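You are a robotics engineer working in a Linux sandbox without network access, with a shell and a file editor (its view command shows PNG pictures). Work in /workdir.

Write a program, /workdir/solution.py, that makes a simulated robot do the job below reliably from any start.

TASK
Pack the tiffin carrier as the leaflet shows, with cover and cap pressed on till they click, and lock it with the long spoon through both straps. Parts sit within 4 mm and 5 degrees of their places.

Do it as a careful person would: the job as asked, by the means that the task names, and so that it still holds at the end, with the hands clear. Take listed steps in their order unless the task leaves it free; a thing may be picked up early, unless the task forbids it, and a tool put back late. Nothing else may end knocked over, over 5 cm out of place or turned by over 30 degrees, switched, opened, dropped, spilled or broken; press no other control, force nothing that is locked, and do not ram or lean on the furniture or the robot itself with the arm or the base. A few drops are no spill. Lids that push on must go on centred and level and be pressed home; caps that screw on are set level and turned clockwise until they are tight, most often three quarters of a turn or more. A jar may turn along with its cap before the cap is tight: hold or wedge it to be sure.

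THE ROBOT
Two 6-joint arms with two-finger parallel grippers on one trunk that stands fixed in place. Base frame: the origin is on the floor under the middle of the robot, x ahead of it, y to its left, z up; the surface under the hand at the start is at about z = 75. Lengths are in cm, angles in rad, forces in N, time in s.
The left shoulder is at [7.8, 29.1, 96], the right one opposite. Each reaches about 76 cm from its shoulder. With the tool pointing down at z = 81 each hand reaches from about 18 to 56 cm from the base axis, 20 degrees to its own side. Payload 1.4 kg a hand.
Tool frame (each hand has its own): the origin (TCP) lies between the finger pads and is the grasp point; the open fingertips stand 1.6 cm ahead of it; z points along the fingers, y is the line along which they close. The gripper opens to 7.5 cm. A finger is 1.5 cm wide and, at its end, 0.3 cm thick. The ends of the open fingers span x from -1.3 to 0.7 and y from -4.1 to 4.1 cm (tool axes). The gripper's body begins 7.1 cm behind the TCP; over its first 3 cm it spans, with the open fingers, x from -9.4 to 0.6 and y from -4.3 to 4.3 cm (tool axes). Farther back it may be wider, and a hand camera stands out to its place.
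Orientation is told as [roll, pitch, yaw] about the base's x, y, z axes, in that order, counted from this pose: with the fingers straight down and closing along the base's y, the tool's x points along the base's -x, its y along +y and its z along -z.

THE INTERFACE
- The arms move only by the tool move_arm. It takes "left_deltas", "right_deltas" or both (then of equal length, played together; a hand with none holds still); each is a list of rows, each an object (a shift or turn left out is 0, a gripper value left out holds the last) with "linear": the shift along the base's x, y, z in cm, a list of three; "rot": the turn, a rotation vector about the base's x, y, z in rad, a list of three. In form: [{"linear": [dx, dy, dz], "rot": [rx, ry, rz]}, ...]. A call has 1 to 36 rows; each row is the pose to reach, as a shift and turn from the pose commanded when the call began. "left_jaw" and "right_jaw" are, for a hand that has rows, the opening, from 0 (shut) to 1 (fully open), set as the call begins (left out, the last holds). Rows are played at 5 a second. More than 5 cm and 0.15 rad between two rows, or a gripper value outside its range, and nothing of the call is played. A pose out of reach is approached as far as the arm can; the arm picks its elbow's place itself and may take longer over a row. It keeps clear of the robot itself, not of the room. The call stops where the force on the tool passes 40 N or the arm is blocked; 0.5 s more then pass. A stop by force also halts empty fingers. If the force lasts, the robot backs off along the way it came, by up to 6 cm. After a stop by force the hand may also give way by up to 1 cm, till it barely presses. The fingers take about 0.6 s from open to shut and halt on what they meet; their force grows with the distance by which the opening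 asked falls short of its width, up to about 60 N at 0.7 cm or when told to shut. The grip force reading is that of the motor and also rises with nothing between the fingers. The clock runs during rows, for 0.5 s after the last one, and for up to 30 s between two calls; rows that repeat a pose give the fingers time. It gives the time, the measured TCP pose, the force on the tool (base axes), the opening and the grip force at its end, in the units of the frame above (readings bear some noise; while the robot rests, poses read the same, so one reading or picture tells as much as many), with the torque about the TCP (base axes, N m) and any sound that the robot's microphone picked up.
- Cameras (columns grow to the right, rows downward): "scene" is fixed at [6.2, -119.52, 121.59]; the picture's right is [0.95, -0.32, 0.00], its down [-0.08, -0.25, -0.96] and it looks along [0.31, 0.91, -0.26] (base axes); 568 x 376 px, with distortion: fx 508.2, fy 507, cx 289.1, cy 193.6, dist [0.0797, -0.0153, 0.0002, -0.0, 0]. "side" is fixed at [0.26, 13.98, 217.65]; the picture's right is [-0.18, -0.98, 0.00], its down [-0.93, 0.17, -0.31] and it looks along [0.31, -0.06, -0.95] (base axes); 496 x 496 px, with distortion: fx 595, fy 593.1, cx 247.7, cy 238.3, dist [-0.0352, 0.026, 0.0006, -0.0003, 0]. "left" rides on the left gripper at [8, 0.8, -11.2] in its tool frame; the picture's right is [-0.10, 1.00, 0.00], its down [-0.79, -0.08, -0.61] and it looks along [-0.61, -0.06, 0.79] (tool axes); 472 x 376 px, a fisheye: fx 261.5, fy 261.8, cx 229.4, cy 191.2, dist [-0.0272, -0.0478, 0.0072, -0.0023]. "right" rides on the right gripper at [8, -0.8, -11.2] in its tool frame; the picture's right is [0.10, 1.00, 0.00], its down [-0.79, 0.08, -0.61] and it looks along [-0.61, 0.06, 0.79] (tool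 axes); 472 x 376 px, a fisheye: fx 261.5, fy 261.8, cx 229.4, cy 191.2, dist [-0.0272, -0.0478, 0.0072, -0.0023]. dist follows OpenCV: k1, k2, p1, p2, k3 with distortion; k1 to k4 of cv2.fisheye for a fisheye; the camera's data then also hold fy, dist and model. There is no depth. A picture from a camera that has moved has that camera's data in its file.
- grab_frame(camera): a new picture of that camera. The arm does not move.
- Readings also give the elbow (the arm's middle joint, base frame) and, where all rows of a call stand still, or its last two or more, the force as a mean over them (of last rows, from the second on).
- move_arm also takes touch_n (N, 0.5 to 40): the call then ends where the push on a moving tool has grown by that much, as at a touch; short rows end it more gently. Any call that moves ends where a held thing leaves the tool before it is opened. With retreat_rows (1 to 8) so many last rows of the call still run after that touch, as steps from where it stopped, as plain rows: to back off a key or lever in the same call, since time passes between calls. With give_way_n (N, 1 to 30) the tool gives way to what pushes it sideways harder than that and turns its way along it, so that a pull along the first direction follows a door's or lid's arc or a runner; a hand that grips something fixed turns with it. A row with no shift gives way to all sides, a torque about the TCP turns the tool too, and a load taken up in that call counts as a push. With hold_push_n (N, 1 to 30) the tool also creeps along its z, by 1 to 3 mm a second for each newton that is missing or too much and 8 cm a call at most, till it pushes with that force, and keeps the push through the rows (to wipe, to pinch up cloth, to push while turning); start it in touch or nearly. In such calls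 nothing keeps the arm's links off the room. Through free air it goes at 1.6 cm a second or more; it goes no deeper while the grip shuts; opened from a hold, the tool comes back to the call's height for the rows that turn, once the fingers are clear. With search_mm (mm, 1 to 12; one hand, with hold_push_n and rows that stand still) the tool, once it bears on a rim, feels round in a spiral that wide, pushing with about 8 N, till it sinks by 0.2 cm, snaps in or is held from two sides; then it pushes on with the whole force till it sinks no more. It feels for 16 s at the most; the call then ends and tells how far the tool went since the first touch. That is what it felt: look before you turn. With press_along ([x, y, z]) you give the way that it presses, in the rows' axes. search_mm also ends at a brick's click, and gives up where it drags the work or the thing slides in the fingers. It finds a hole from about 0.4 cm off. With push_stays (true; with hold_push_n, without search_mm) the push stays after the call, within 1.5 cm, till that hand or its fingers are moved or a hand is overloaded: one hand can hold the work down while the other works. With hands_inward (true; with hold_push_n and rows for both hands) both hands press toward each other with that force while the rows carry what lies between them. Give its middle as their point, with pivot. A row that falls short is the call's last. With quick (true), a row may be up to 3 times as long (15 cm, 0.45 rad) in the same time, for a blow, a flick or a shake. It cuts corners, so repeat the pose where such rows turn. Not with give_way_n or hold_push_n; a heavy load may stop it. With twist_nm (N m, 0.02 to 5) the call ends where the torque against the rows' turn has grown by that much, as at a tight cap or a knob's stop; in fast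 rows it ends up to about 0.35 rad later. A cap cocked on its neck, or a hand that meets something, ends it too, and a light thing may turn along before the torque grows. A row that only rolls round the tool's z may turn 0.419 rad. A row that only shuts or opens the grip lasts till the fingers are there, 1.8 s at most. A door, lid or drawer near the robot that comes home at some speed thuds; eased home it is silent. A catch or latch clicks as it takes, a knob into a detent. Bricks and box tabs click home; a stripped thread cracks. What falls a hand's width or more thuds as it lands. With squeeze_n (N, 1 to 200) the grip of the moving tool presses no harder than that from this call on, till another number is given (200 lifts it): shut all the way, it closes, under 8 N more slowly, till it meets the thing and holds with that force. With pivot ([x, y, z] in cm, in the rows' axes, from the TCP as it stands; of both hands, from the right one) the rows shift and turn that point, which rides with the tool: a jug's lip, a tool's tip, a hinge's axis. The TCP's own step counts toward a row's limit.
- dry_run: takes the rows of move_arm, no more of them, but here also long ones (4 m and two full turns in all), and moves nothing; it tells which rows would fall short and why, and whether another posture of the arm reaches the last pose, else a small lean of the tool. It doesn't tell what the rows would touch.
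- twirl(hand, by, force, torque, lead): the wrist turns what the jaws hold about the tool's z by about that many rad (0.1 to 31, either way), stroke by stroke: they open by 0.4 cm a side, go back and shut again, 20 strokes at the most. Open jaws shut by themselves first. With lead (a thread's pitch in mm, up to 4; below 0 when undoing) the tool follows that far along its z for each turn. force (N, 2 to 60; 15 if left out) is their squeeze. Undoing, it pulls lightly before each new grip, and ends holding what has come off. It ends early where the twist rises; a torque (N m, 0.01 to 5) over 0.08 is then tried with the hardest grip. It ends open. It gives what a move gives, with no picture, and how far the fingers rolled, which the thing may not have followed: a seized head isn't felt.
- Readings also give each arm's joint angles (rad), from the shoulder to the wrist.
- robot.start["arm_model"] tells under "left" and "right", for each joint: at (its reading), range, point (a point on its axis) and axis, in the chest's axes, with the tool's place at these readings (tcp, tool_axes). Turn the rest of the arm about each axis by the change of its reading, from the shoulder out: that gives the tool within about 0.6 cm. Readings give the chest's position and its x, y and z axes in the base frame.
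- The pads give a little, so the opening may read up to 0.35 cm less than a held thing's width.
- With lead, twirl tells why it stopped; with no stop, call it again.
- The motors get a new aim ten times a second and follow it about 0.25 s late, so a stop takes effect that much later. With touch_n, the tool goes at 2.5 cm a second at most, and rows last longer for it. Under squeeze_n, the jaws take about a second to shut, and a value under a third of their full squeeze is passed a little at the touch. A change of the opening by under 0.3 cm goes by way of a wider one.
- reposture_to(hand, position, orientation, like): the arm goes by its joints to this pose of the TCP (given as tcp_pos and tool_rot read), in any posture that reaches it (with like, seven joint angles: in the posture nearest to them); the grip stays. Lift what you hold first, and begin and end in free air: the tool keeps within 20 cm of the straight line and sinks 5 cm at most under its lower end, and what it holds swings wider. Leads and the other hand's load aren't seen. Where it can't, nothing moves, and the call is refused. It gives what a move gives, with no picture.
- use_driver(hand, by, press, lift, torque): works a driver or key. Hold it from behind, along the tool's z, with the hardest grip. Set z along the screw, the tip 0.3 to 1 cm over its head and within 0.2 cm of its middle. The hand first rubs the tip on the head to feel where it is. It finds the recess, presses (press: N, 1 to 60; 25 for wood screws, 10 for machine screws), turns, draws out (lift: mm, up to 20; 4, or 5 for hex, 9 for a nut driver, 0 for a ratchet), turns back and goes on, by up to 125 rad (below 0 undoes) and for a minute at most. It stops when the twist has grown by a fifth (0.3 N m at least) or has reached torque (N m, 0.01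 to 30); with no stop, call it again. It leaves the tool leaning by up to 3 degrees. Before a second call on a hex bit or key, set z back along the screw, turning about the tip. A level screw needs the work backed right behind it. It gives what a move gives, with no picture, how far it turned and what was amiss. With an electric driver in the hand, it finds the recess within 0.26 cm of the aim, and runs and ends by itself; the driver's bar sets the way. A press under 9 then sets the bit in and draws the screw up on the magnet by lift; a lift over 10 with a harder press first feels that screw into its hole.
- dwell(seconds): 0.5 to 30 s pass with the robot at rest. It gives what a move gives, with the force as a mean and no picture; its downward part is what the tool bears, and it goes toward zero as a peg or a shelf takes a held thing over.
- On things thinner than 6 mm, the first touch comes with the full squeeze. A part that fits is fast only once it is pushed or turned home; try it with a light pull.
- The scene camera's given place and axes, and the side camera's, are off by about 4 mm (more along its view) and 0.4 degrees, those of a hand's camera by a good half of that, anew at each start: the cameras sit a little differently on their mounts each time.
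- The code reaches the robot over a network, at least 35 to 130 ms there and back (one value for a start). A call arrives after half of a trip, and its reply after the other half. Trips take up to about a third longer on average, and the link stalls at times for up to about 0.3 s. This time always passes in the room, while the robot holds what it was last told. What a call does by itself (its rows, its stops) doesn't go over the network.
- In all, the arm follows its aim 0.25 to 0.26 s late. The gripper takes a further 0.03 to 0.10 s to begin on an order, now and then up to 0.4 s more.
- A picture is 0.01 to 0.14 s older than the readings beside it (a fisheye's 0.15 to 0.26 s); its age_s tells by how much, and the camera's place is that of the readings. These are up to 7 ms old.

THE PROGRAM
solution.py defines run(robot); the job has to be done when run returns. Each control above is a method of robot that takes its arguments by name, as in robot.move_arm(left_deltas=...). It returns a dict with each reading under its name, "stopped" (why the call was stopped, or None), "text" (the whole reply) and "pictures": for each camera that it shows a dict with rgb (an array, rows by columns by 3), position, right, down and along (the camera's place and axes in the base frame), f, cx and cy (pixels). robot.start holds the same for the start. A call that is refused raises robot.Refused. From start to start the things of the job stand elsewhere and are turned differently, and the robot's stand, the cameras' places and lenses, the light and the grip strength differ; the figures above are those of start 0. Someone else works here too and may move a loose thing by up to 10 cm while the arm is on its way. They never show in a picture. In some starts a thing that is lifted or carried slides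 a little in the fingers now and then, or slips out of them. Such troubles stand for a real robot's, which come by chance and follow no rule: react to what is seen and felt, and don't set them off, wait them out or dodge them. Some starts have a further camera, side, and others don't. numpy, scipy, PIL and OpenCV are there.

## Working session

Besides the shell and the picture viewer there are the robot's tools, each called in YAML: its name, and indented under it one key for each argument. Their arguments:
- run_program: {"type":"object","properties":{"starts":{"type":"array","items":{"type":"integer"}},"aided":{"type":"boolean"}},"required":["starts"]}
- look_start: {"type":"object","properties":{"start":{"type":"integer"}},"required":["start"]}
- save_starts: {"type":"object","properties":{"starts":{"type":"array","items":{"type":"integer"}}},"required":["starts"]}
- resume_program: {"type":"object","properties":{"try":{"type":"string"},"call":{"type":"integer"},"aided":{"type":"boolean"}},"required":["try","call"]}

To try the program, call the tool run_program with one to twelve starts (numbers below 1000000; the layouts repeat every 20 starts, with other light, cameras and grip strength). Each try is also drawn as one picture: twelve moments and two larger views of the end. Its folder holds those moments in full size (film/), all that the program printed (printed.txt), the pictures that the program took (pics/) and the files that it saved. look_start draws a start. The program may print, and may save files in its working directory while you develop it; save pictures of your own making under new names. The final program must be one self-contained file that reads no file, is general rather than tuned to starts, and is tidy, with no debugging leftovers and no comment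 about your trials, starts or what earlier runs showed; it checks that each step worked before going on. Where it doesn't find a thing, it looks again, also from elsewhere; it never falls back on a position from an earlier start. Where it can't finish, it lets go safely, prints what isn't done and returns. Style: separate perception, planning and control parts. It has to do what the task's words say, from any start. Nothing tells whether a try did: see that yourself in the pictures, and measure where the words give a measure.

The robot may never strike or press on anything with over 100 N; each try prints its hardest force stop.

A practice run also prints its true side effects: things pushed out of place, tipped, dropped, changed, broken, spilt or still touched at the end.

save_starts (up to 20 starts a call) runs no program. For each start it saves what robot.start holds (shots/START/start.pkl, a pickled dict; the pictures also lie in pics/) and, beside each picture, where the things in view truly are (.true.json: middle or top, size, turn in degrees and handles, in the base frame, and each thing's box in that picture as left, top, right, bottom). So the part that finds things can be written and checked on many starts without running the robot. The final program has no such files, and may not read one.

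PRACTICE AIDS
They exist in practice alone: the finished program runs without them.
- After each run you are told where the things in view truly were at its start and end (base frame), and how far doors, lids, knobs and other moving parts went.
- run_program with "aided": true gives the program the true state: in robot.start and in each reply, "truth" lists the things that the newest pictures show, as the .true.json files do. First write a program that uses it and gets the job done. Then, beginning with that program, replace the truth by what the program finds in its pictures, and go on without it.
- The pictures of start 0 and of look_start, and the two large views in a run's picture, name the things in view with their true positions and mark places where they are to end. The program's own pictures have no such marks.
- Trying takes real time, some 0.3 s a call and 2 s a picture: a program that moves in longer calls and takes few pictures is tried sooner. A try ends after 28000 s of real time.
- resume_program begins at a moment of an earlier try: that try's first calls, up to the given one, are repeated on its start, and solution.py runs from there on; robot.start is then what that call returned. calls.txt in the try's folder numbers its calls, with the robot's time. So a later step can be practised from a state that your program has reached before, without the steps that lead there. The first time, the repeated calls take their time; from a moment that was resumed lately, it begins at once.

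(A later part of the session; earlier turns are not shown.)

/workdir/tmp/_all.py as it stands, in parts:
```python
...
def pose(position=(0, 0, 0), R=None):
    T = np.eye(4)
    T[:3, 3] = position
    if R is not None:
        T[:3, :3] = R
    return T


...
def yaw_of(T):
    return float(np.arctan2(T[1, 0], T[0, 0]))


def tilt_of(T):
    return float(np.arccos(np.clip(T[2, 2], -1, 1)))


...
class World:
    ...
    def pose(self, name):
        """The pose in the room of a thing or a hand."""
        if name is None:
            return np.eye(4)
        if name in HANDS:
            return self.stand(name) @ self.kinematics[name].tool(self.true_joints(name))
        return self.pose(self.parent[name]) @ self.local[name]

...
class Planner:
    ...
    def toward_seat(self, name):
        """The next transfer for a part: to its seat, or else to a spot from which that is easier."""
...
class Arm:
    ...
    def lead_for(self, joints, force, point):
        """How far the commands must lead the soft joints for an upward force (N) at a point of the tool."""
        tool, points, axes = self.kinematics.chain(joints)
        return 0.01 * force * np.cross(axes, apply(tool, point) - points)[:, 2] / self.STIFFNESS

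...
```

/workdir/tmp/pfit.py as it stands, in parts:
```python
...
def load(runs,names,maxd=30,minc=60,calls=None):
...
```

```bash
cd /workdir; grep -n -m3 -B6 -A8 "TROUBLE" runs/025_start20/calls.log | cut -c1-520 | head -50
```

```text
462-       spoon [ 9.4   0.12 -0.14  0.23  2.17  1.79] sd [0.05 0.05 0.05 1.22 0.53 0.54] ('tip', array([ 9.4 , -0.04,  0.05]))
463-360 move r 15  [32.31, 2.99, 89.25] [-0.5, -1.1, -0.6] 2.89  
464-361 look l  spoon 0.83/97/1 frame 0.85/150/0 board2 0.96/78/0 lid 0.88/129/2 dal 0.73/128/1 rice 0.82/123/1 bread 0.77/119/1
465-362 look r  spoon 0.87/57/4 frame 0.74/110/4 board1 0.96/48/2 board2 0.97/94/0 lid 0.72/53/1 dal 0.70/115/3 bread 0.80/24/1
466-       spoon [5.52 0.02 0.03 1.04 0.49 0.68] sd [0.05 0.04 0.04 1.17 0.44 0.47] ('tip', array([ 5.52, -0.04,  0.07]))
467-363 move r 12  [34.06, 2.35, 89.31] [0.1, -1.5, -0.2] 2.89 [0.93 0.59 1.4  1.04 2.   1.24] ['right hand out of reach, approached as far as the arm can: row 8 (row 8: the arm would meet the other arm; short by 0.5 cm and 0.0 rad)']
468:!! TROUBLE the right hand fell short
469-[ck 363]
470-364 repo r 0 {'hand': 'right', 'position': [34.06, 2.35, 89.31], 'orientation': [-0.035, -0.44, -0.321], 'like': [0.93, 0.588, 0.0, 1.398, 1.045, 2.0, 1.236]} [34.02, 2.37, 89.33] [0.5, 0.0, -1.0] 2.89  
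471-365 move r 4 {'right_jaw': 0.0} [34.02, 2.37, 89.32] [0.1, -0.5, -0.5] 2.89  
472-366 move r 19  [28.3, 4.41, 89.2] [0.7, 0.5, -0.7] 2.89  
473-367 move r 19  [23.2, 6.36, 89.31] [-0.2, -1.2, 0.1] 2.89  
474-368 move l 4 {'left_jaw': 0.676} [43.5, 11.06, 102.73] [-0.9, 0.7, 0.1] 5.07  
475-369 move l 5  [43.7, 11.61, 102.78] [2.0, -0.3, 0.9] 5.07  
476-370 look l  spoon 0.86/109/5 frame 0.86/163/3 board2 0.95/78/0 lid 0.84/139/1 dal 0.70/130/0 rice 0.80/121/1 bread 0.78/121/1
--
497-       spoon [ 9.1   0.18 -0.1  -0.82  0.6   1.76] sd [0.05 0.05 0.05 1.12 0.51 0.53] ('tip', array([ 9.1 ,  0.02, -0.04]))
498-387 move r 13  [31.95, 3.04, 89.36] [-0.6, -0.9, -1.4] 2.89  
499-388 look l  spoon* 0.88/88/5 frame 0.84/162/1 board2 0.95/78/0 lid 0.84/132/0 dal 0.70/130/0 rice 0.80/125/1 bread 0.72/119/1
500-389 look r  spoon 0.76/65/18 frame 0.74/102/3 board1 0.93/48/2 board2 0.97/94/0 lid 0.74/53/1 dal 0.64/106/4 bread 0.80/25/1
501-       spoon [ 6.03  0.14  0.19 -7.87  2.46  1.15] sd [0.07 0.04 0.04 2.11 0.51 0.52] ('tip', array([6.03, 0.05, 0.41]))
502-390 move r 24  [34.09, 2.18, 89.47] [-0.7, 0.3, -1.6] 2.89 [0.93 0.63 1.32 1.13 2.   1.24] ['right hand out of reach, approached as far as the arm can: row 16 (row 16: the arm would meet the other arm; short by 0.3 cm and 0.0 rad)']
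503:!! TROUBLE the right hand fell short
504-[ck 390]
505-391 repo r 0 {'hand': 'right', 'position': [34.09, 2.18, 89.47], 'orientation': [-0.084, -0.426, -0.309], 'like': [0.927, 0.63, 0.0, 1.323, 1.127, 2.0, 1.239]} [34.05, 2.23, 89.51] [0.2, -0.3, -0.4] 2.89  
506-392 move r 4 {'right_jaw': 0.0} [34.05, 2.23, 89.5] [-0.2, 0.3, -0.6] 2.89  
507-393 move r 19  [28.53, 4.3, 89.31] [1.7, 0.3, 0.2] 2.89  
508-394 move r 19  [23.27, 6.21, 89.36] [-0.2, -1.0, -0.2] 2.89  
509-395 move l 4 {'left_jaw': 0.676} [43.68, 11.76, 102.86] [0.4, 0.2, -0.3] 5.07  
510-396 move l 5  [43.35, 11.21, 102.73] [-2.0, 0.8, -0.9] 5.07  
511-397 look l  spoon 0.86/108/15 frame 0.86/164/2 board2 0.96/78/0 lid 0.87/139/2 dal 0.72/128/0 rice 0.87/112/0 bread 0.79/118/1
--
569-       spoon [ 9.07  0.05 -0.03  8.59  3.07  1.5 ] sd [0.28 0.05 0.08 1.95 2.05 0.63] ('tip', array([ 9.07, -0.1 ,  0.24]))
570-444 move r 20  [32.08, 3.08, 89.31] [0.8, 1.9, 0.7] 2.89  
571-445 look l  spoon 0.78/97/6 frame 0.82/154/0 board2 0.95/79/0 lid 0.90/131/0 dal 0.71/127/1 rice 0.84/122/0 bread 0.79/117/1
572-446 look r  spoon 0.87/49/4 frame 0.74/114/3 board1 0.94/48/1 board2 0.96/96/0 lid 0.67/49/1 dal 0.66/108/3 bread 0.62/25/1
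573-       spoon [ 5.85  0.05 -0.08  1.38 -1.01 -0.14] sd [0.06 0.05 0.05 1.4  0.56 0.52] ('tip', array([ 5.86,  0.07, -0.17]))
574-447 move r 13  [33.9, 2.39, 89.24] [-2.1, -1.2, 0.0] 2.89 [0.93 0.59 1.4  1.05 2.   1.25] ['right hand out of reach, approached as far as the arm can: row 8 (row 8: the arm would meet the other arm; short by 0.5 cm and 0.0 rad)']
575:!! TROUBLE the right hand fell short
576-[ck 447]
577-448 repo r 0 {'hand': 'right', 'position': [33.9, 2.39, 89.24], 'orientation': [-0.033, -0.438, -0.335], 'like': [0.932, 0.59, 0.0, 1.398, 1.051, 1.998, 1.253]} [33.87, 2.42, 89.27] [-1.4, -0.1, 0.1] 2.89  
578-449 move r 4 {'right_jaw': 0.0} [33.86, 2.42, 89.26] [1.0, 0.1, -1.0] 2.89  
579-450 move r 19  [28.38, 4.46, 89.21] [0.4, 2.0, -1.4] 2.89  
580-451 move r 19  [23.41, 6.36, 89.35] [0.1, -1.9, -1.3] 2.89  
581-452 move l 4 {'left_jaw': 0.676} [43.42, 11.03, 102.78] [-0.6, 1.1, -0.5] 5.07  
582-453 move l 5  [43.79, 11.46, 102.84] [1.9, -1.0, 0.1] 5.07  
583-454 look l  spoon 0.85/110/3 frame 0.85/158/1 board2 0.96/78/0 lid 0.85/143/1 dal 0.68/127/0 rice 0.83/125/1 bread 0.77/118/0
```

```bash
cd /workdir; grep -n -m3 -B8 -A8 "TROUBLE" runs/025_start26/calls.log | cut -c1-520 | head -60
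```

```text
9-16 move r 19  [26.15, -19.92, 102.91] [-0.8, -0.9, -0.4] 7.5  
10-18 move r 12  [35.12, -9.92, 102.0] [-0.9, -0.4, -0.4] 7.5  
11-20 move r 12  [27.09, -5.92, 102.0] [-0.7, 0.1, -0.2] 7.5  
12-== find spoon True [ 45.05 -28.    77.12]
13-[ck 21]
14-== pick frame right 9.2 [42.9 -6.3 75. ]
15-22 move r 14 {'right_jaw': 0.30666666666666664} [44.22, 1.83, 95.16] [-2.4, -1.1, -1.2] 2.34  
16-23 look r  frame 0.22/251/3 board1 0.81/44/1 dal 0.79/168/10 bread 0.67/130/0
17:!! TROUBLE the frame is not where it was
18-[ck 23]
19-24 move l 4 {'left_jaw': 1.0} [24.11, 46.28, 102.97] [-0.3, -0.2, -0.6] 7.5  
20-25 move r 4 {'right_jaw': 0.312} [44.24, 1.82, 95.17] [-0.9, -1.3, 0.1] 2.34  
21-26 move r 11  [42.88, -5.02, 94.81] [1.0, 0.7, 0.8] 2.34  
22-28 move r 21  [37.35, 0.49, 98.05] [-0.7, -1.5, -0.7] 2.34  
23-== find frame True [42.98  2.33 75.  ]
24-== pick dal left 2.0 final
25-30 move r 20  [40.72, -26.54, 100.35] [0.5, 0.5, -0.1] 2.34  
--
269-209 look l  pot 0.93/85/0 frame 0.87/166/0 board1 0.95/42/0 board2 0.94/31/1 dal 0.29/95/0 rice 0.63/110/0 bread 0.86/210/1 spoon 0.93/45/0
270-== seated pot [-0.01  0.04  0.36] 0.005 [-0.2  0.   8.8]
271-[ck 209]
272-== pick cap right 6.2 final
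273-210 move l 19  [41.63, 29.35, 98.32] [1.3, -0.6, 1.2] 4.44  
274-211 move l 19  [23.82, 46.11, 103.33] [0.2, -0.7, 0.8] 4.44  
275-212 move r 28 {'right_jaw': 0.8266666666666667} [30.82, 1.68, 91.73] [0.2, -0.3, -1.0] 6.24  
276-213 move r 28 {'right_jaw': 0.8266666666666667} [18.37, 15.8, 88.38] [-0.3, -2.6, -0.2] 6.24 [ 1.23  0.45  1.74  0.37  1.18 -0.76] ["right hand out of reach, approached as far as the arm can: row 10 (row 10: the arm would meet the robot's body; short by 0.5 cm and 0.0 rad)"]
277:!! TROUBLE the right hand fell short
278-[ck 213]
279-214 repo r 0 {'hand': 'right', 'position': [18.37, 15.8, 88.38], 'orientation': [-0.183, -0.662, 2.171], 'like': [1.234, 0.454, 0.0, 1.744, 0.368, 1.183, -0.759]} [18.49, 15.8, 88.47] [0.2, -0.3, 0.3] 6.24  
280-215 move l 4 {'left_jaw': 0.5920000000000001} [23.72, 46.11, 103.29] [-0.3, 0.7, 0.3] 4.44  
281-216 move r 4 {'right_jaw': 0.8320000000000001} [18.48, 15.8, 88.46] [0.3, 0.2, 0.3] 6.24  
282-== pick cap right 6.8 final
283-217 move r 20 {'right_jaw': 0.8266666666666667} [18.45, 15.9, 88.43] [-0.3, -1.8, -0.7] 6.24 [ 1.23  0.46  1.74  0.37  1.18 -0.76] ["right hand out of reach, approached as far as the arm can: row 2 (row 2: the arm would meet the robot's body; short by 0.7 cm and 0.0 rad)"]
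284:!! TROUBLE the right hand fell short
285-[ck 217]
286-218 repo r 0 {'hand': 'right', 'position': [18.45, 15.9, 88.43], 'orientation': [-0.185, -0.661, 2.171], 'like': [1.232, 0.457, 0.0, 1.737, 0.37, 1.183, -0.759]} [18.51, 15.88, 88.47] [0.6, 0.1, -0.2] 6.24  
287-219 move l 4 {'left_jaw': 0.5920000000000001} [23.71, 46.1, 103.29] [0.0, -1.0, 0.0] 4.44  
288-220 move r 4 {'right_jaw': 0.8320000000000001} [18.51, 15.88, 88.46] [-0.5, 0.6, 0.0] 6.24  
289-== pick cap right 7.4 final
290-221 move r 20 {'right_jaw': 0.8266666666666667} [18.51, 15.92, 88.42] [-0.2, -1.6, 0.2] 6.24 [ 1.23  0.46  1.73  0.37  1.18 -0.76] ["right hand out of reach, approached as far as the arm can: row 2 (row 2: the arm would meet the robot's body; short by 0.7 cm and 0.0 rad)"]
291-!! TROUBLE the right hand fell short
292-[ck 221]
```

```bash
cd /workdir; grep -n -m1 -B14 -A12 "TROUBLE" runs/025_start24/calls.log | cut -c1-330; echo; grep -n -B10 -A12 "TROUBLE stopped in" runs/025_start29/calls.log | cut -c1-330
```

```text
231-== pick pot left 9.9 final
232-184 move l 22 {'left_jaw': 0.7466666666666666} [55.27, 36.06, 84.81] [-3.7, -0.1, 0.0] 5.56  
233-185 look l  pot 0.82/85/1 board1 0.84/23/0
234-186 move l 13  [53.52, 36.38, 80.7] [2.2, -0.2, 0.6] 5.56  
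235-187 look l  pot 0.87/85/1 board1 0.93/26/1
236-188 move l 6  [53.52, 36.32, 80.71] [-0.4, 0.7, -0.4] 5.56  
237-189 move l 9  [53.18, 36.23, 79.94] [1.8, -0.7, -0.8] 5.56  
238-190 move l 10  [52.78, 36.13, 79.24] [1.0, 0.8, 0.0] 5.56  
239-191 move l 4 {'left_jaw': 0.0} [52.76, 36.14, 79.17] [0.8, 0.1, -0.1] 3.37  
240-192 move l 9  [52.73, 36.08, 81.65] [-0.3, 0.4, -0.5] 3.37  
241-193 look l  pot 0.85/64/1 board1 0.92/31/0
242-   held [ 0.08 -0.04 -0.06  0.    0.02  0.  ]
243-[ck 193]
244-194 move l 27  [53.22, 30.6, 86.53] [-2.7, 0.1, -0.1] 0.0 [-0.01  0.66  1.4   0.71  1.54 -0.18] ['stopped in row 8 (left hand): the held thing left the tool; the commanded pose is now the measured one', 'stopped in row 8 (left hand): the held thing left the tool; the commanded pose is now the measured one']
245:!! TROUBLE stopped in row 8 (left hand): the held thing left the tool; the commanded pose is now the measured one
246-[ck 194]
247-195 repo l 0 {'hand': 'left', 'position': [53.22, 30.6, 86.53], 'orientation': [0.037, -0.365, -0.187], 'like': [-0.009, 0.663, 0.0, 1.4, 0.714, 1.538, -0.182]} [53.22, 30.56, 86.56] [0.6, -0.6, -1.4] 0.0  
248-196 move l 4 {'left_jaw': 0.0} [53.22, 30.55, 86.55] [-0.1, -0.2, 0.6] 0.0  
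249-197 move l 4 {'left_jaw': 0.2} [53.21, 30.54, 86.56] [-0.2, 1.0, 0.7] 1.49  
250-198 move r 4 {'right_jaw': 0.2} [24.57, -44.87, 103.01] [0.4, -0.3, -0.8] 1.55  
251-199 move l 11  [50.31, 29.76, 88.39] [-1.6, 1.0, 0.4] 1.49  
252-201 move l 18  [50.91, 32.53, 88.7] [-1.1, -0.4, -0.1] 1.49  
253-== find pot False 
254-203 move l 32  [51.94, 27.89, 88.78] [-2.2, 0.6, 0.0] 1.49  
255-== find pot False 
256-205 move l 29  [23.72, 45.43, 103.34] [1.7, 0.3, 0.6] 1.49  
257-206 move r 30  [39.64, 13.86, 94.85] [-1.6, -2.2, -0.2] 1.55  

451-347 move l 6  [56.95, 30.45, 79.59] [-2.3, 0.1, -0.1] 5.62  
452-348 move l 6  [57.5, 30.49, 80.12] [-0.7, 0.1, 0.5] 5.62  
453-349 move l 7  [57.27, 30.71, 78.49] [0.1, -0.1, -0.2] 5.62  
454-350 move l 7  [57.25, 30.71, 77.66] [0.1, 0.5, 1.5] 5.62  
455-351 move l 4 {'left_jaw': 0.0} [57.28, 30.72, 77.65] [0.5, -0.4, 2.0] 3.49  
456-352 move l 9  [57.31, 30.69, 80.04] [0.5, 0.2, -1.0] 3.49  
457-353 look l  pot 0.91/69/3 spoon 0.48/25/1
458-   held [ 0.3   0.32  0.12  0.01 -0.01 -0.  ]
459-[ck 353]
460-354 move l 28  [54.77, 30.27, 80.37] [-0.5, 0.6, 0.0] 0.0 [0.1  0.81 1.43 0.63 2.09 1.09] ['stopped in row 8 (left hand): the held thing left the tool; the commanded pose is now the measured one', 'stopped in row 8 (left hand): the held thing left the tool; the commanded pose is now the measured one']
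461:!! TROUBLE stopped in row 8 (left hand): the held thing left the tool; the commanded pose is now the measured one
462-[ck 354]
463-355 repo l 0 {'hand': 'left', 'position': [54.77, 30.27, 80.37], 'orientation': [-0.019, -0.585, 1.072], 'like': [0.096, 0.808, 0.0, 1.431, 0.628, 2.094, 1.087]} [54.78, 30.31, 80.39] [-0.8, -1.2, 0.3] 0.0  
464-356 move l 4 {'left_jaw': 0.0} [54.78, 30.31, 80.39] [-1.1, -0.2, 0.0] 0.0  
465-357 move l 4 {'left_jaw': 0.2} [54.77, 30.33, 80.41] [-0.3, -0.3, 0.1] 1.49  
466-358 move l 6  [54.7, 30.29, 81.12] [0.5, 0.4, -1.2] 1.49  
467-359 move r 4 {'right_jaw': 0.2} [24.44, -46.25, 103.9] [-0.7, -0.4, -0.2] 1.51  
468-360 move l 21  [52.41, 30.63, 88.71] [-2.0, -0.3, 0.0] 1.49  
469-362 move l 17  [52.85, 33.16, 88.69] [-0.8, 0.0, 0.3] 1.49  
470-== find pot True [54.64 32.45 75.01]
471-== pick pot left 2.0 final
472-364 move l 28 {'left_jaw': 0.7466666666666666} [54.03, 32.03, 83.66] [-0.4, 0.4, 0.1] 5.62  
473-365 look l  pot 0.78/85/2 board1 0.85/21/1 spoon 0.52/66/3
```

View /workdir/runs/025_start24/film.png

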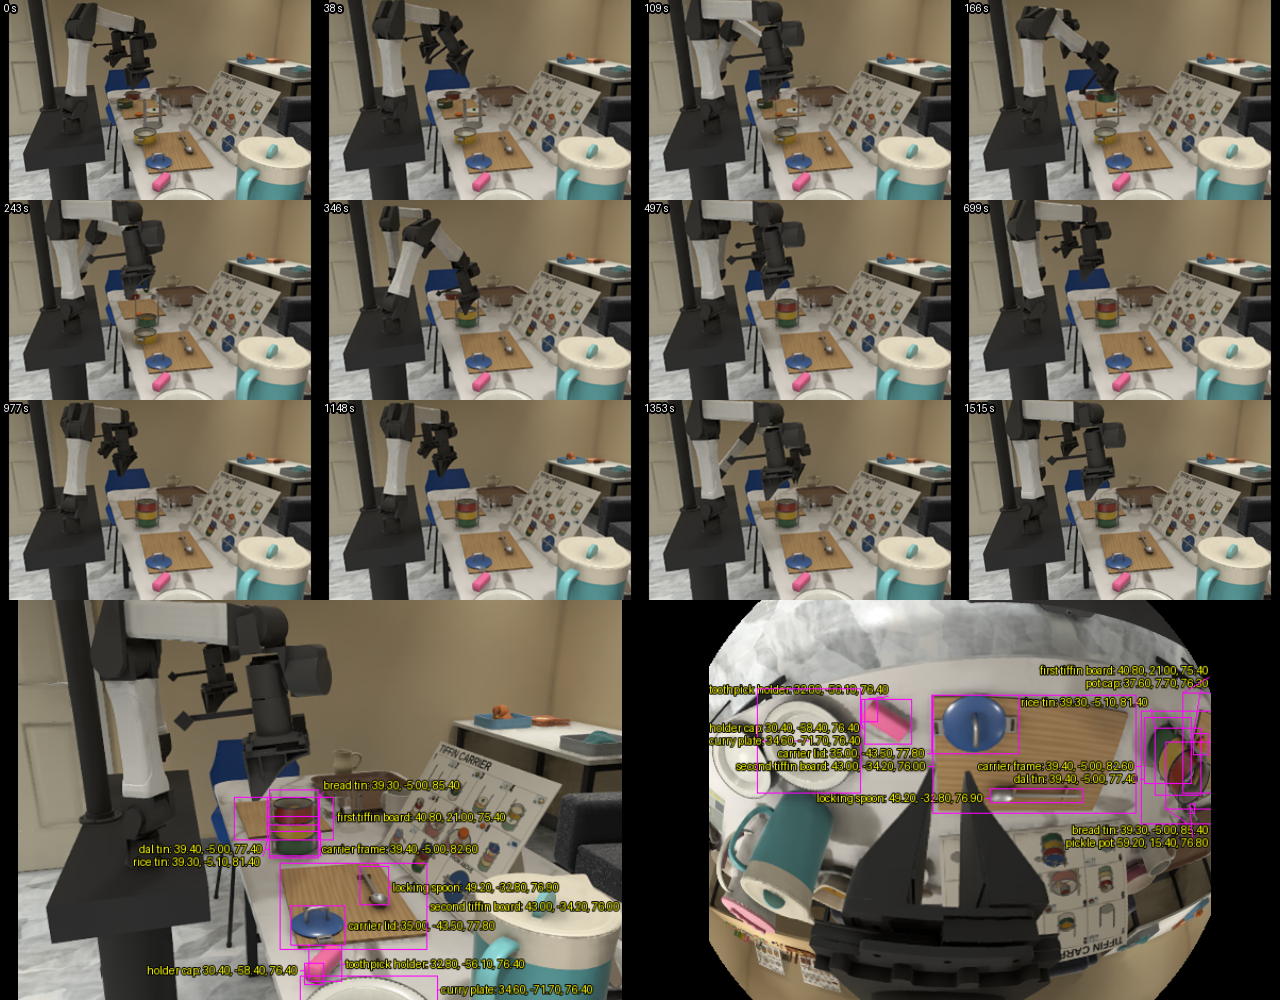

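```bash
cd /workdir; grep -n -m3 -B12 -A6 "TROUBLE" runs/025_start22/calls.log | cut -c1-250 | head -70
```

```text
31-36 move r 11  [47.54, -18.9, 83.81] [0.4, -0.5, -0.1] 2.62  
32-37 look r  cover 0.98/93/6 board1 0.96/45/1 board2 0.94/39/1 dal 0.74/101/1 rice 0.94/271/5 bread 0.58/54/0 frame 0.93/42/3 spoon 0.65/106/9
33-[ck 37]
34-== pick frame right 7.6 [39.67  5.18 75.  ]
35-38 move r 15 {'right_jaw': 0.30666666666666664} [49.69, 7.34, 94.94] [-1.5, -1.9, -1.1] 2.34  
36-39 look r  frame 0.91/192/3 board1 0.98/93/2 cap 0.94/62/2 dal 0.86/265/3 bread 0.74/245/3 pot 0.96/85/2
37-40 move r 7  [49.04, 7.4, 93.34] [1.6, 0.9, -0.3] 2.34  
38-41 look r  frame 0.89/219/1 board1 0.97/96/2 cap 0.95/49/0 dal 0.89/275/3 bread 0.72/232/2 pot 0.97/85/0
39-42 move r 6  [49.27, 7.2, 93.32] [-0.4, -0.2, -0.3] 2.34  
40-43 move r 13  [49.38, 7.03, 89.81] [0.1, 0.6, 0.6] 2.34  
41-44 move r 8  [49.52, 7.06, 88.83] [-0.3, 0.2, 0.9] 2.34  
42-45 move r 4 {'right_jaw': 0.0} [49.48, 7.05, 88.72] [-0.1, -0.8, 2.0] 0.29  
43:!! TROUBLE row 1 steps farther than a row can; nothing moved
44-[ck 46]
45-47 repo r 0 {'hand': 'right', 'position': [49.48, 7.05, 88.72], 'orientation': [-0.009, -0.78, 1.007], 'like': [0.656, 0.73, 0.0, 1.347, 0.314, 1.335, -0.255]} [49.47, 7.1, 88.8] [-0.7, 0.5, 0.2] 0.29  
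46-48 move r 4 {'right_jaw': 0.0} [49.47, 7.1, 88.79] [0.1, 0.3, 0.2] 0.29  
47-49 move l 4 {'left_jaw': 0.9986666666666667} [24.1, 46.37, 102.93] [0.1, -1.3, 0.2] 7.49  
48-50 move r 21  [33.72, 5.23, 90.06] [0.6, 0.5, -3.5] 0.29  
49-51 look r  frame 0.92/202/1 board1 0.97/60/0 dal 0.90/266/1 bread 0.63/176/1 pot 0.86/86/0
--
478-[ck 372]
479-== pick spoon right 1.1 final
480-373 move r 20 {'right_jaw': 0.6666666666666666} [55.32, -28.67, 84.14] [-1.1, 0.6, 0.5] 4.99  
481-374 look r  spoon 0.83/99/3 board2 0.96/61/2
482-375 move r 9  [55.37, -28.74, 80.19] [0.1, -0.5, 0.1] 4.99  
483-376 look r  spoon 0.84/99/4 board2 0.96/50/2
484-377 move r 6  [55.31, -28.73, 79.88] [0.1, -0.4, 0.1] 4.99  
485-378 move r 6  [55.2, -28.59, 79.95] [0.8, -0.2, 0.5] 4.99  
486-379 move r 6  [55.26, -28.83, 80.19] [0.0, 0.4, 1.1] 4.99  
487-380 move r 6  [55.2, -28.44, 79.44] [-0.3, 1.2, 1.0] 4.99  
488-381 move r 7  [55.21, -28.48, 78.62] [-0.3, -0.7, 0.1] 4.99  
489-382 move r 4 {'right_jaw': 0.0} [55.55, -28.49, 78.57] [-0.6, -0.5, 0.4] 0.61  
490:!! TROUBLE the fingers missed the spoon
491-[ck 382]
492-383 move l 4 {'left_jaw': 0.6746666666666666} [23.36, 45.53, 102.98] [-0.1, 0.1, 0.1] 5.06  
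493-384 move r 4 {'right_jaw': 0.2} [55.56, -28.49, 78.56] [-0.7, -0.4, 0.7] 1.5  
494-385 move r 8  [55.51, -28.5, 81.13] [0.2, -0.4, -1.1] 1.5  
495-386 move r 27  [52.12, -20.86, 91.6] [-0.8, -0.1, -1.1] 1.5  
496-388 move r 17  [52.94, -23.65, 90.86] [-2.1, 0.1, 0.2] 1.5  
497-== find spoon True [ 64.78 -32.63  76.18]
498:!! TROUBLE no way to go on was found
499-[ck 389]
500-390 move l 4 {'left_jaw': 0.6746666666666666} [23.34, 45.53, 102.99] [0.7, -0.7, 0.9] 5.06  
501-391 move r 4 {'right_jaw': 0.2} [52.98, -23.68, 90.87] [-0.9, -0.1, -0.1] 1.5  
502-!! TROUBLE no way to go on was found
503-[ck 391]
504-392 move l 4 {'left_jaw': 0.6746666666666666} [23.33, 45.52, 102.99] [0.4, 0.2, 1.1] 5.06  
```

```bash
cd /workdir; grep -n -E "^==|TROUBLE" runs/025_start29/calls.log | cut -c1-200 | head -50;  grep -n -E "^==|TROUBLE" runs/025_start21/calls.log | cut -c1-200 | head -40
```

```text
12:== find spoon True [63.16 13.07 77.11]
14:== pick frame right 32.0 [ 41.99 -11.59  75.  ]
35:== pick dal left 1.1 final
87:== seated dal [-0.18 -0.16  0.38] 0.001 [-0.1  0.2  0.4]
89:== pick cover left 1.1 final
94:!! TROUBLE the cover is not where it was
101:== find cover True [53.25  7.3  75.79]
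102:== pick cover left 1.1 final
153:== seated cover [-0.03 -0.17  2.16] 0.004 [-0.1  0.1  2.7]
155:== pick rice right 0.5 final
276:!! TROUBLE the rice does not go in
390:== seated rice [-0.05 -0.11  4.36] 0.008 [-0.1  0.1  4.4]
392:== pick bread left 0.8 final
443:== seated bread [ 0.06 -0.08  8.36] 0.008 [-0.1  0.   8.4]
445:== pick pot left 2.0 final
461:!! TROUBLE stopped in row 8 (left hand): the held thing left the tool; the commanded pose is now the measured one
470:== find pot True [54.64 32.45 75.01]
471:== pick pot left 2.0 final
507:== seated pot [-0.07 -0.14  0.33] 0.001 [-0.1  0.   8.8]
509:== pick cap right 1.2 final
645:== seated cap [0.08 0.15 1.69] 0.016 [-0.2  0.  10.7]
647:== pick lid right 0.9 final
691:== seated lid [ 0.09 -0.   12.4 ] 0.011 [ 0.1   0.   12.45]
693:== pick spoon left 6.1 [44.75 12.14 76.95]
697:!! TROUBLE the spoon is not where it was
703:== find spoon False 
706:== find spoon True [67.37 15.54 76.68]
707:== pick spoon left 14.2 [47.77  9.06 76.95]
710:!! TROUBLE the spoon is not where it was
717:== find spoon True [69.51 31.17 75.33]
718:!! TROUBLE no way to go on was found
722:!! TROUBLE no way to go on was found
726:!! TROUBLE no way to go on was found
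730:!! TROUBLE no way to go on was found
734:!! TROUBLE no way to go on was found
738:!! TROUBLE no way to go on was found
742:!! TROUBLE no way to go on was found
746:!! TROUBLE no way to go on was found
750:!! TROUBLE no way to go on was found
754:!! TROUBLE no way to go on was found
758:!! TROUBLE no way to go on was found
762:!! TROUBLE no way to go on was found
763:!! TROUBLE too many attempts
12:== find spoon True [ 53.09 -31.08  77.12]
14:== pick frame right 3.5 [37.07 -3.61 75.  ]
36:== pick dal left 1.1 final
83:== seated dal [ 0.06 -0.08  0.27] 0.007 [ 0.1 -0.1  0.4]
85:== pick cover left 0.7 final
139:== seated cover [0.02 0.11 2.18] 0.005 [ 0.1 -0.1  2.7]
141:== pick rice right 0.8 final
201:== seated rice [-0.06 -0.09  4.4 ] 0.003 [-0.1  0.   4.4]
203:== pick bread left 0.0 final
242:== seated bread [-0.14  0.01  8.39] 0.009 [-0.1  0.1  8.4]
244:== pick pot left 1.1 final
290:== seated pot [-0.02 -0.05  0.4 ] 0.005 [0.  0.1 8.8]
292:== pick cap left 1.1 final
352:== seated cap [0.07 0.23 1.65] 0.009 [-0.1  0.1 10.7]
354:== pick lid right 0.0 final
464:!! TROUBLE the lid does not go in
565:!! TROUBLE the lid does not go in
619:== seated lid [ 0.04 -0.42 12.6 ] 0.014 [ 0.    0.1  12.45]
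621:== pick lid left 0.5 final
642:== seated lid [-0.01  0.09 12.35] 0.021 [ 0.    0.1  12.45]
644:== pick spoon right 0.6 final
724:!! TROUBLE the right hand fell short
771:!! TROUBLE the right hand fell short
814:!! TROUBLE the right hand fell short
858:!! TROUBLE the right hand fell short
909:!! TROUBLE the right hand fell short
963:!! TROUBLE the right hand fell short
1006:!! TROUBLE the right hand fell short
1072:!! TROUBLE the right hand fell short
1144:== seated spoon [-1.41 -0.01 13.67] 0.012 [-1.3   0.6   1.95]
```

```bash
cd /workdir; cat tmp/zoom.py tmp/show.py; cat tmp/pfit.py
```

```text
from dev import *
ims=[]; size=int(os.environ.get('S',620))
for a in sys.argv[1:]:
    run,n,name=a.split(':'); h,data,fits,poses,C,things,po=pickle.load(open(f'/workdir/runs/{run}/dbg/%03d.pkl'%int(n),'rb')); pic=Picture(h,data)
    names=name.split(','); px={m:pic.project(apply(fits[m][0],fits[m][1])) for m in names if m in fits}
    A=px[names[0]] if names[0] in px else pic.project(apply(inverse(C)@poses[names[0]],cloud_of(names[0])))
    c=(A.min(0)+A.max(0))/2; r=(A.max(0)-A.min(0)).max()/2*float(os.environ.get('Z',1))+8; k=size/2/r
    M=np.array([[-k,0,size/2+k*c[0]],[0,-k,size/2+k*c[1]]])
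    im=cv2.warpAffine((np.clip(pic.raw/255*1.1,0,1)**0.8*255).astype(np.uint8),M,(size,size),flags=cv2.INTER_CUBIC)
    if not os.environ.get('RAW'):
      for m in px:
        for p,hh in zip(px[m]@M[:,:2].T+M[:,2],fits[m][2]): cv2.circle(im,tuple(int(v) for v in np.rint(p*8)),9,(0,255,0) if hh>0.5 else (255,0,0),-1,cv2.LINE_AA,3)
    ims.append(label(im,a))
grid(ims,min(len(ims),int(os.environ.get('C',3))))
from dev import *
run=sys.argv[1]; ims=[]; k=float(os.environ.get('K',1.3)); cols=int(os.environ.get('C',3))
fs=sorted(glob.glob(f'/workdir/runs/{run}/dbg/*.pkl'))
if len(sys.argv)>2: fs=[f for f in fs if int(f[-7:-4]) in map(int,sys.argv[2:])]
for f in fs:
    h,data,fits,poses,C,things,po=pickle.load(open(f,'rb')); pic=Picture(h,data)
    im=cv2.resize(np.clip(pic.raw*1.15,0,255).astype(np.uint8),None,fx=k,fy=k,interpolation=cv2.INTER_CUBIC)
    if not os.environ.get('RAW'):
      for n,(rel,pts,hits) in fits.items():
        for p,hh in zip(pic.project(apply(rel,pts)),hits): cv2.circle(im,tuple(int(v) for v in np.rint(((p+.5)*k-.5)*8)),6,(0,255,0) if hh>0.5 else (255,0,0),-1,cv2.LINE_AA,3)
    ims.append(label(im[::-1,::-1],f[-7:-4]+' '+h))
grid(ims,min(cols,len(ims)))
from dev import *
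from scipy.spatial import cKDTree
class Obs: pass
def load(runs,names,maxd=30,minc=60,calls=None):
    out=[]
    for run in runs:
        for f in sorted(glob.glob(f'/workdir/runs/{run}/dbg/*.pkl')):
            if calls and int(f[-7:-4]) not in calls: continue
            h,data,fits,poses,C,things,po=pickle.load(open(f,'rb')); pic=None
            for n in names:
                if n in fits and np.linalg.norm(fits[n][0][:3,3])<maxd and len(fits[n][1])>=minc:
                    pic=pic or Picture(h,data)
                    o=Obs(); o.pic=pic; o.rel=fits[n][0]; o.name=n; o.tag=f.split('/')[3]+':'+f[-7:-4]+':'+n
                    bl=[(Shape([],hand_solids(po[g].opening)[:7 if g==h else None]),poses[g]) for g in HANDS]+[(SHAPES[m],poses[m]) for m in poses if m in SHAPES and m!=n and m not in BOARDS]
                    def hid(points,bl=bl,C=C):
                        b=np.zeros(len(points),bool)
                        for s,p in bl:
                            sf=inverse(p)@C; b|=s.hides(apply(sf,points),sf[:3,3],margin=0.2)
                        return b
                    o.hid=hid; o.C=C; out.append(o)
    return out
def solve(make,P,obs,prior,iters=(2,1.5,1.2,1,.8,.7,.6,.6,.5,.5),spread=None,refit=True):
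    P=dict(P); P0=dict(P); keys=list(prior); spread=spread_of(.15,.15,.02,.05) if spread is None else spread
    for it,width in enumerate(iters):
        S={n:make(n,P) for n in {o.name for o in obs}}
        D={n:[make(n,{**P,k:P[k]+2e-3}) for k in keys] for n in S}
        H=np.diag([1/prior[k]**2 for k in keys]); g=H@np.array([P0[k]-P[k] for k in keys]); sh=[]
        for o in obs:
            if refit and it in (0,3):
                f=fit_shape(o.pic,S[o.name],o.rel,spread,o.hid)
                if f is not None: o.rel=f.relative
            eye=inverse(o.rel)[:3,3]; e=S[o.name].edges(eye); e=e[~o.hid(apply(o.rel,e.points))]
            sc=Scan(o.pic,e,o.rel,4)
            if not sc.count: continue
            J=[]
            for d in D[o.name]:
                q=Edges.join([ol(eye) for ol in d.outlines]).points; dist,i=cKDTree(q).query(sc.edges.points)
                J.append(np.where(dist<0.02,((q[i]-sc.edges.points)*sc.jacobian[:,:3]).sum(1)/2e-3,0))
            J=np.array(J).T; A=np.hstack([sc.jacobian,J])
            sup=sc.match(np.zeros(sc.count),width); tot=sup.sum(-1); tg=(sup*sc.place).sum(-1)/(tot+1e-12)
            w=0.5*sc.weight*tot/(tot+.12)/width**2
            I=(A.T*w)@A; b=A.T@(w*tg); Ii=np.linalg.inv(I[:6,:6]+np.linalg.inv(spread))
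            H+=I[6:,6:]-I[6:,:6]@Ii@I[:6,6:]; g+=b[6:]-I[6:,:6]@Ii@b[:6]
            o.back=(Ii@b[:6],Ii@I[:6,6:]); o.fit=Fit(o.rel,None,sc,np.zeros(6),0); sh.append(o.fit.share())
        st=np.linalg.solve(H,g)*1.3
        for k,s in zip(keys,st): P[k]+=s
        for o in obs:
            if hasattr(o,'back'): o.rel=twisted(o.rel,o.back[0]*1.3-o.back[1]@st)
        if it in (0,len(iters)-1): print(it,'share %.3f'%np.mean(sh))
    sd=np.sqrt(np.diag(np.linalg.inv(H)))
    print('  '.join('%s %.3f(%.3f)'%(k,P[k],s) for k,s in zip(keys,sd)))
    return P
def zooms(obs,size=620,cols=3,Z=1):
    ims=[]
    for o in obs:
        A=o.pic.project(apply(o.fit.relative,o.fit.scan.edges.points))
        c=(A.min(0)+A.max(0))/2; r=(A.max(0)-A.min(0)).max()/2*Z+8; k=size/2/r
        M=np.array([[-k,0,size/2+k*c[0]],[0,-k,size/2+k*c[1]]])
        im=cv2.warpAffine((np.clip(o.pic.raw/255*1.1,0,1)**0.8*255).astype(np.uint8),M,(size,size),flags=cv2.INTER_CUBIC)
        for p,hh in zip(A@M[:,:2].T+M[:,2],o.fit.hits): cv2.circle(im,tuple(int(v) for v in np.rint(p*8)),10,(0,255,0) if hh>0.5 else (255,0,0),-1,cv2.LINE_AA,3)
        ims.append(label(im,o.tag))
    grid(ims,min(cols,len(ims)))
def wires(items,size=620,cols=3):
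    """items: (obs, centre3d, half-size cm, list of polylines)"""
    ims=[]
    for o,c3,half,lines in items:
        at=apply(o.rel,c3); c=o.pic.project(at); r=half*o.pic.focal[0]/np.linalg.norm(at); k=size/2/r
        M=np.array([[-k,0,size/2+k*c[0]],[0,-k,size/2+k*c[1]]])
        im=cv2.warpAffine((np.clip(o.pic.raw/255*1.1,0,1)**0.8*255).astype(np.uint8),M,(size,size),flags=cv2.INTER_CUBIC)
        ov=im.copy()
        for L in lines:
            L=np.array(L,float); L=np.vstack([np.linspace(a,b,6) for a,b in zip(L[:-1],L[1:])])
            p=o.pic.project(apply(o.rel,L))@M[:,:2].T+M[:,2]
            cv2.polylines(ov,[np.rint(p*8).astype(np.int32)],False,(255,0,255),1,cv2.LINE_AA,3)
        ims.append(label(cv2.addWeighted(im,.4,ov,.6,0),o.tag))
    grid(ims,min(cols,len(ims)))
def rect(x0,x1,y0,y1,z): return [(x0,y0,z),(x1,y0,z),(x1,y1,z),(x0,y1,z),(x0,y0,z)]
```

```bash
cd /workdir/tmp; export OMP_NUM_THREADS=1 OPENBLAS_NUM_THREADS=1; K=1.3 C=2 python3 show.py 025_start22 374 376 387 389; python3 - <<'E'
from dev import *
for n in (374,376):
    h,data,fits,poses,C,things,po=pickle.load(open('/workdir/runs/025_start22/dbg/%03d.pkl'%n,'rb'))
    print(poses['spoon'][:3,3],np.degrees(yaw_of(poses['spoon'])),tilt_of(poses['spoon']),poses['right'][:3,3],[t for t in things if 'locking' in t['name']])
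E
sed -n 465,480p ../runs/025_start22/calls.log | cut -c1-250
```

```text
[ 55.04 -21.49  77.22] -85.43067680157851 0.015008687105314587 [ 55.42 -28.76  84.07] [{'name': 'locking spoon', 'centre': [54.9, -21.3, 76.9], 'size': [17.9, 3.0, 0.7], 'yaw': -85.0, 'tilt': 0, 'foot_top_z': [76.6, 77.3]}]
[ 55.04 -21.51  77.26] -85.43066886634745 0.025804969484629667 [ 55.49 -28.87  80.12] [{'name': 'locking spoon', 'centre': [54.9, -21.3, 76.9], 'size': [17.9, 3.0, 0.7], 'yaw': -85.0, 'tilt': 0, 'foot_top_z': [76.6, 77.3]}]
364 look r  lid 0.88/107/1 frame 0.87/78/2 board1 0.96/45/0 dal 0.44/82/2 rice 0.85/129/0 bread 0.77/126/1
       lid [0.01 0.06 1.63 0.08 0.86 0.42] sd [0.04 0.04 0.04 0.59 0.54 0.65] 
365 move r 7  [39.34, 5.19, 92.24] [-0.2, 0.1, -0.3] 0.7  
366 look r  lid 0.79/101/1 frame 0.90/109/0 board1 0.96/44/0 dal 0.50/84/2 rice 0.83/128/0 bread 0.77/114/1
       lid [0.02 0.05 0.65 0.51 0.66 0.86] sd [0.04 0.04 0.04 0.62 0.56 0.67] 
367 move r 10  [39.47, 5.11, 91.52] [0.9, 0.4, 5.2] 0.7  
368 look r  lid 0.80/106/1 frame 0.92/142/1 board1 0.96/44/0 dal 0.51/84/1 rice 0.82/125/0 bread 0.79/99/0
       lid [ 0.07 -0.04 -0.   -0.28 -0.17  0.74] sd [0.03 0.04 0.04 0.61 0.56 0.66] 
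369 move r 4 {'right_jaw': 0.22666666666666666} [39.43, 5.16, 91.56] [0.5, -0.8, -0.6] 1.7  
370 look r  lid 0.85/126/3 frame 0.93/142/2 board1 0.96/46/1 dal 0.50/85/2 rice 0.82/127/0 bread 0.86/87/1
371 move r 20  [39.46, 4.97, 97.48] [-0.8, -0.3, -0.8] 1.7  
372 look r  lid 0.86/128/1 frame 0.86/93/1 board1 0.97/62/1 dal 0.44/58/1 rice 0.81/105/0 bread 0.80/83/0
== seated lid [-0.01  0.04 12.36] 0.018 [ 0.    0.1  12.45]
[ck 372]
== pick spoon right 1.1 final
373 move r 20 {'right_jaw': 0.6666666666666666} [55.32, -28.67, 84.14] [-1.1, 0.6, 0.5] 4.99  
```

View /workdir/tmp/a.jpg

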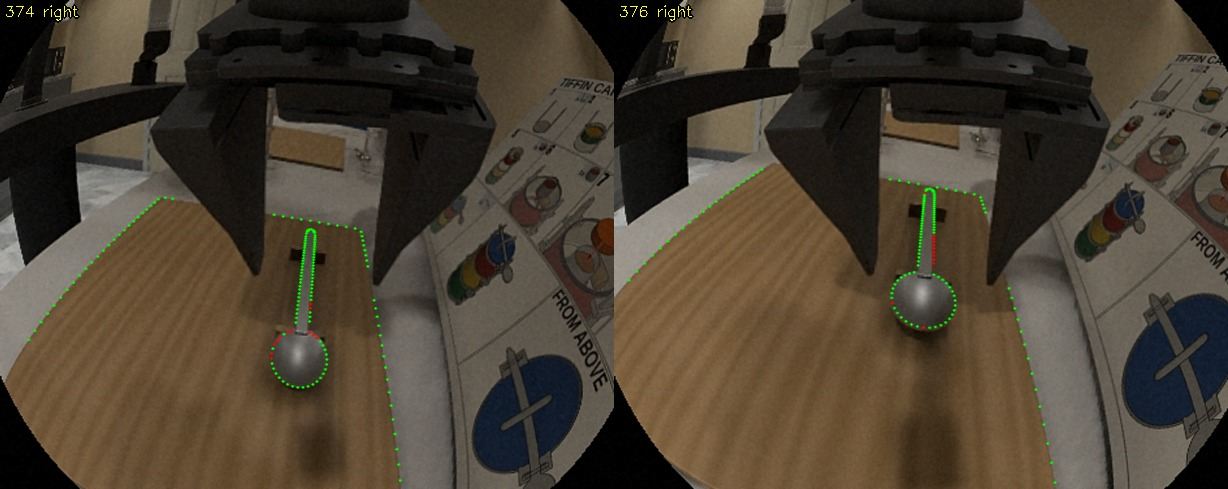

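```bash
cd /workdir/tmp; export OMP_NUM_THREADS=1 OPENBLAS_NUM_THREADS=1; grep -h -E "== pick|held \[" ../runs/025*/calls.log | awk '/== pick/{p=$3" "$4} /held/{print p,$0}' | sort | cut -c1-90; python3 - <<'E'
from harness import *
job,_=pickle.load(open('/workdir/runs/025_start22/ck/382.pkl','rb')); W=job.world; t=job.transfer
print(t.grip, W.pose('spoon')@t.grip, W.pose('right'), job.rig.arms['right'].friction.terms*1e3,sep='\n')
job,_=pickle.load(open('/workdir/runs/025_start22/ck/046.pkl','rb')); W=job.world; a=job.rig.arms['right']
print(a.command,a.joints,a.bend,a.load,a.load_centre,a.lead_for(a.joints,9.81*a.load,a.load_centre))
E
```

```text
bread left    held [ 0.1  -0.16  0.11 -0.01 -0.    0.03]
bread left    held [ 0.11 -0.01  0.01  0.01 -0.   -0.01]
bread left    held [ 0.22  0.16  0.18 -0.   -0.    0.08]
bread left    held [-0.1  -0.01  0.14 -0.01 -0.   -0.  ]
bread left    held [-0.19 -0.04  0.13 -0.   -0.   -0.05]
bread left    held [-0.2  -0.06  0.   -0.   -0.01 -0.02]
cap left    held [ 0.01 -0.05 -0.03 -0.   -0.   -0.  ]
cap left    held [ 0.04 -0.09 -0.14  0.   -0.    0.  ]
cap left    held [-0.05 -0.13  0.08  0.01 -0.01  0.  ]
cap right    held [-0.02 -0.04 -0.15  0.05 -0.04 -0.01]
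cover left    held [ 0.02 -0.04  0.12 -0.01 -0.    0.  ]
cover left    held [ 0.14 -0.08  0.23 -0.01  0.01  0.01]
cover left    held [-0.05  0.02  0.11  0.    0.01 -0.  ]
cover left    held [-0.09 -0.02  0.15 -0.    0.    0.  ]
cover right    held [-0.05  0.    0.07  0.02 -0.01  0.  ]
cover right    held [-0.07  0.    0.01 -0.01  0.    0.  ]
cover right    held [-0.16 -0.05  0.09  0.   -0.    0.01]
dal left    held [ 0.37 -0.15 -0.07  0.01  0.01 -0.08]
dal left    held [ 0.44  0.03 -0.02 -0.01 -0.    0.09]
dal left    held [-0.38  0.26 -0.13 -0.01  0.   -0.11]
dal left    held [-0.46 -0.14  0.04 -0.   -0.01  0.14]
dal left    held [0.41 0.18 0.   0.   0.01 0.09]
dal right    held [-0.31 -0.   -0.13  0.01  0.    0.06]
frame left    held [-0.04  0.13 -0.04  0.   -0.    0.  ]
frame right    held [-0.01  0.07  0.16  0.01 -0.   -0.  ]
frame right    held [-0.08 -0.14  0.28 -0.   -0.   -0.01]
frame right    held [-0.14  0.17  0.11  0.01  0.   -0.01]
lid left    held [ 0.03 -0.04  0.2  -0.   -0.   -0.01]
lid right    held [ 0.01 -0.16  0.2  -0.01  0.02 -0.01]
lid right    held [ 0.04  0.09  0.33  0.   -0.01  0.01]
lid right    held [ 0.07 -0.04  0.03 -0.02 -0.    0.01]
lid right    held [-0.03  0.08 -0.02 -0.   -0.01 -0.  ]
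pot left    held [ 0.05 -0.06 -0.24  0.   -0.02 -0.  ]
pot left    held [ 0.08 -0.04 -0.06  0.    0.02  0.  ]
pot left    held [ 0.3   0.32  0.12  0.01 -0.01 -0.  ]
pot left    held [ 0.33 -0.    0.09 -0.01 -0.01  0.01]
pot left    held [ 0.35  0.11 -0.09  0.01 -0.   -0.01]
pot left    held [-0.02 -0.15  0.11  0.01  0.03  0.  ]
pot left    held [-0.03  0.12 -0.08  0.02  0.    0.  ]
rice left    held [ 0.01 -0.01  0.36 -0.02  0.   -0.  ]
rice left    held [ 0.32 -0.17  0.07 -0.   -0.   -0.08]
rice right    held [ 0.02  0.01  0.17 -0.02 -0.   -0.  ]
rice right    held [ 0.07  0.04  0.14  0.01 -0.    0.01]
rice right    held [-0.02 -0.15  0.12 -0.03 -0.    0.01]
rice right    held [-0.31  0.04  0.1   0.   -0.01  0.1 ]
spoon right    held [ 0.03 -0.01 -0.37  0.03 -0.03  0.01]
spoon right    held [-0.14  0.01  0.17  0.01 -0.   -0.01]Traceback (most recent call last):
  File "<stdin>", line 3, in <module>
AttributeError: 'NoneType' object has no attribute 'grip'
```

```bash
cd /workdir/tmp; export OMP_NUM_THREADS=1 OPENBLAS_NUM_THREADS=1; python3 - <<'E'
from harness import *
job,_=pickle.load(open('/workdir/runs/025_start22/ck/372.pkl','rb')); t=job.planner.toward_seat('spoon')
job,_=pickle.load(open('/workdir/runs/025_start22/ck/382.pkl','rb')); W=job.world
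print(t.grip, W.pose('spoon')@t.grip, W.pose('right'), job.rig.arms['right'].friction.terms.T*1e3,sep='\n')
job,_=pickle.load(open('/workdir/runs/025_start22/ck/046.pkl','rb')); W=job.world; a=job.rig.arms['right']
print(a.command,a.joints,a.bend,a.load,a.load_centre,a.lead_for(a.joints,9.81*a.load,a.load_centre))
E
```

```text
[[ 0.9  -0.07 -0.43  7.38]
 [-0.   -0.99  0.15 -0.2 ]
 [-0.43 -0.13 -0.89  1.04]
 [ 0.    0.    0.    1.  ]]
[[  0.07  -0.99   0.12  55.42]
 [ -0.91  -0.02   0.42 -28.85]
 [ -0.41  -0.14  -0.9   78.49]
 [  0.     0.     0.     1.  ]]
[[  0.08  -0.99   0.13  55.64]
 [ -0.91  -0.01   0.42 -28.85]
 [ -0.41  -0.15  -0.9   78.54]
 [  0.     0.     0.     1.  ]]
[[-0.52 -3.32 -1.21  0.33 -0.79 -2.67]
 [ 4.47 16.05  9.14  6.21  8.18  6.96]]
[ 0.65  0.75  1.11  0.56 -0.24 -0.26] [ 0.66  0.73  1.11  0.55 -0.23 -0.25] [ 0.   -0.02 -0.02 -0.05  0.01 -0.01] 0.35 [ 8.15 -5.67  9.23] [ 0.   -0.02 -0.02 -0.05  0.01 -0.01]
```

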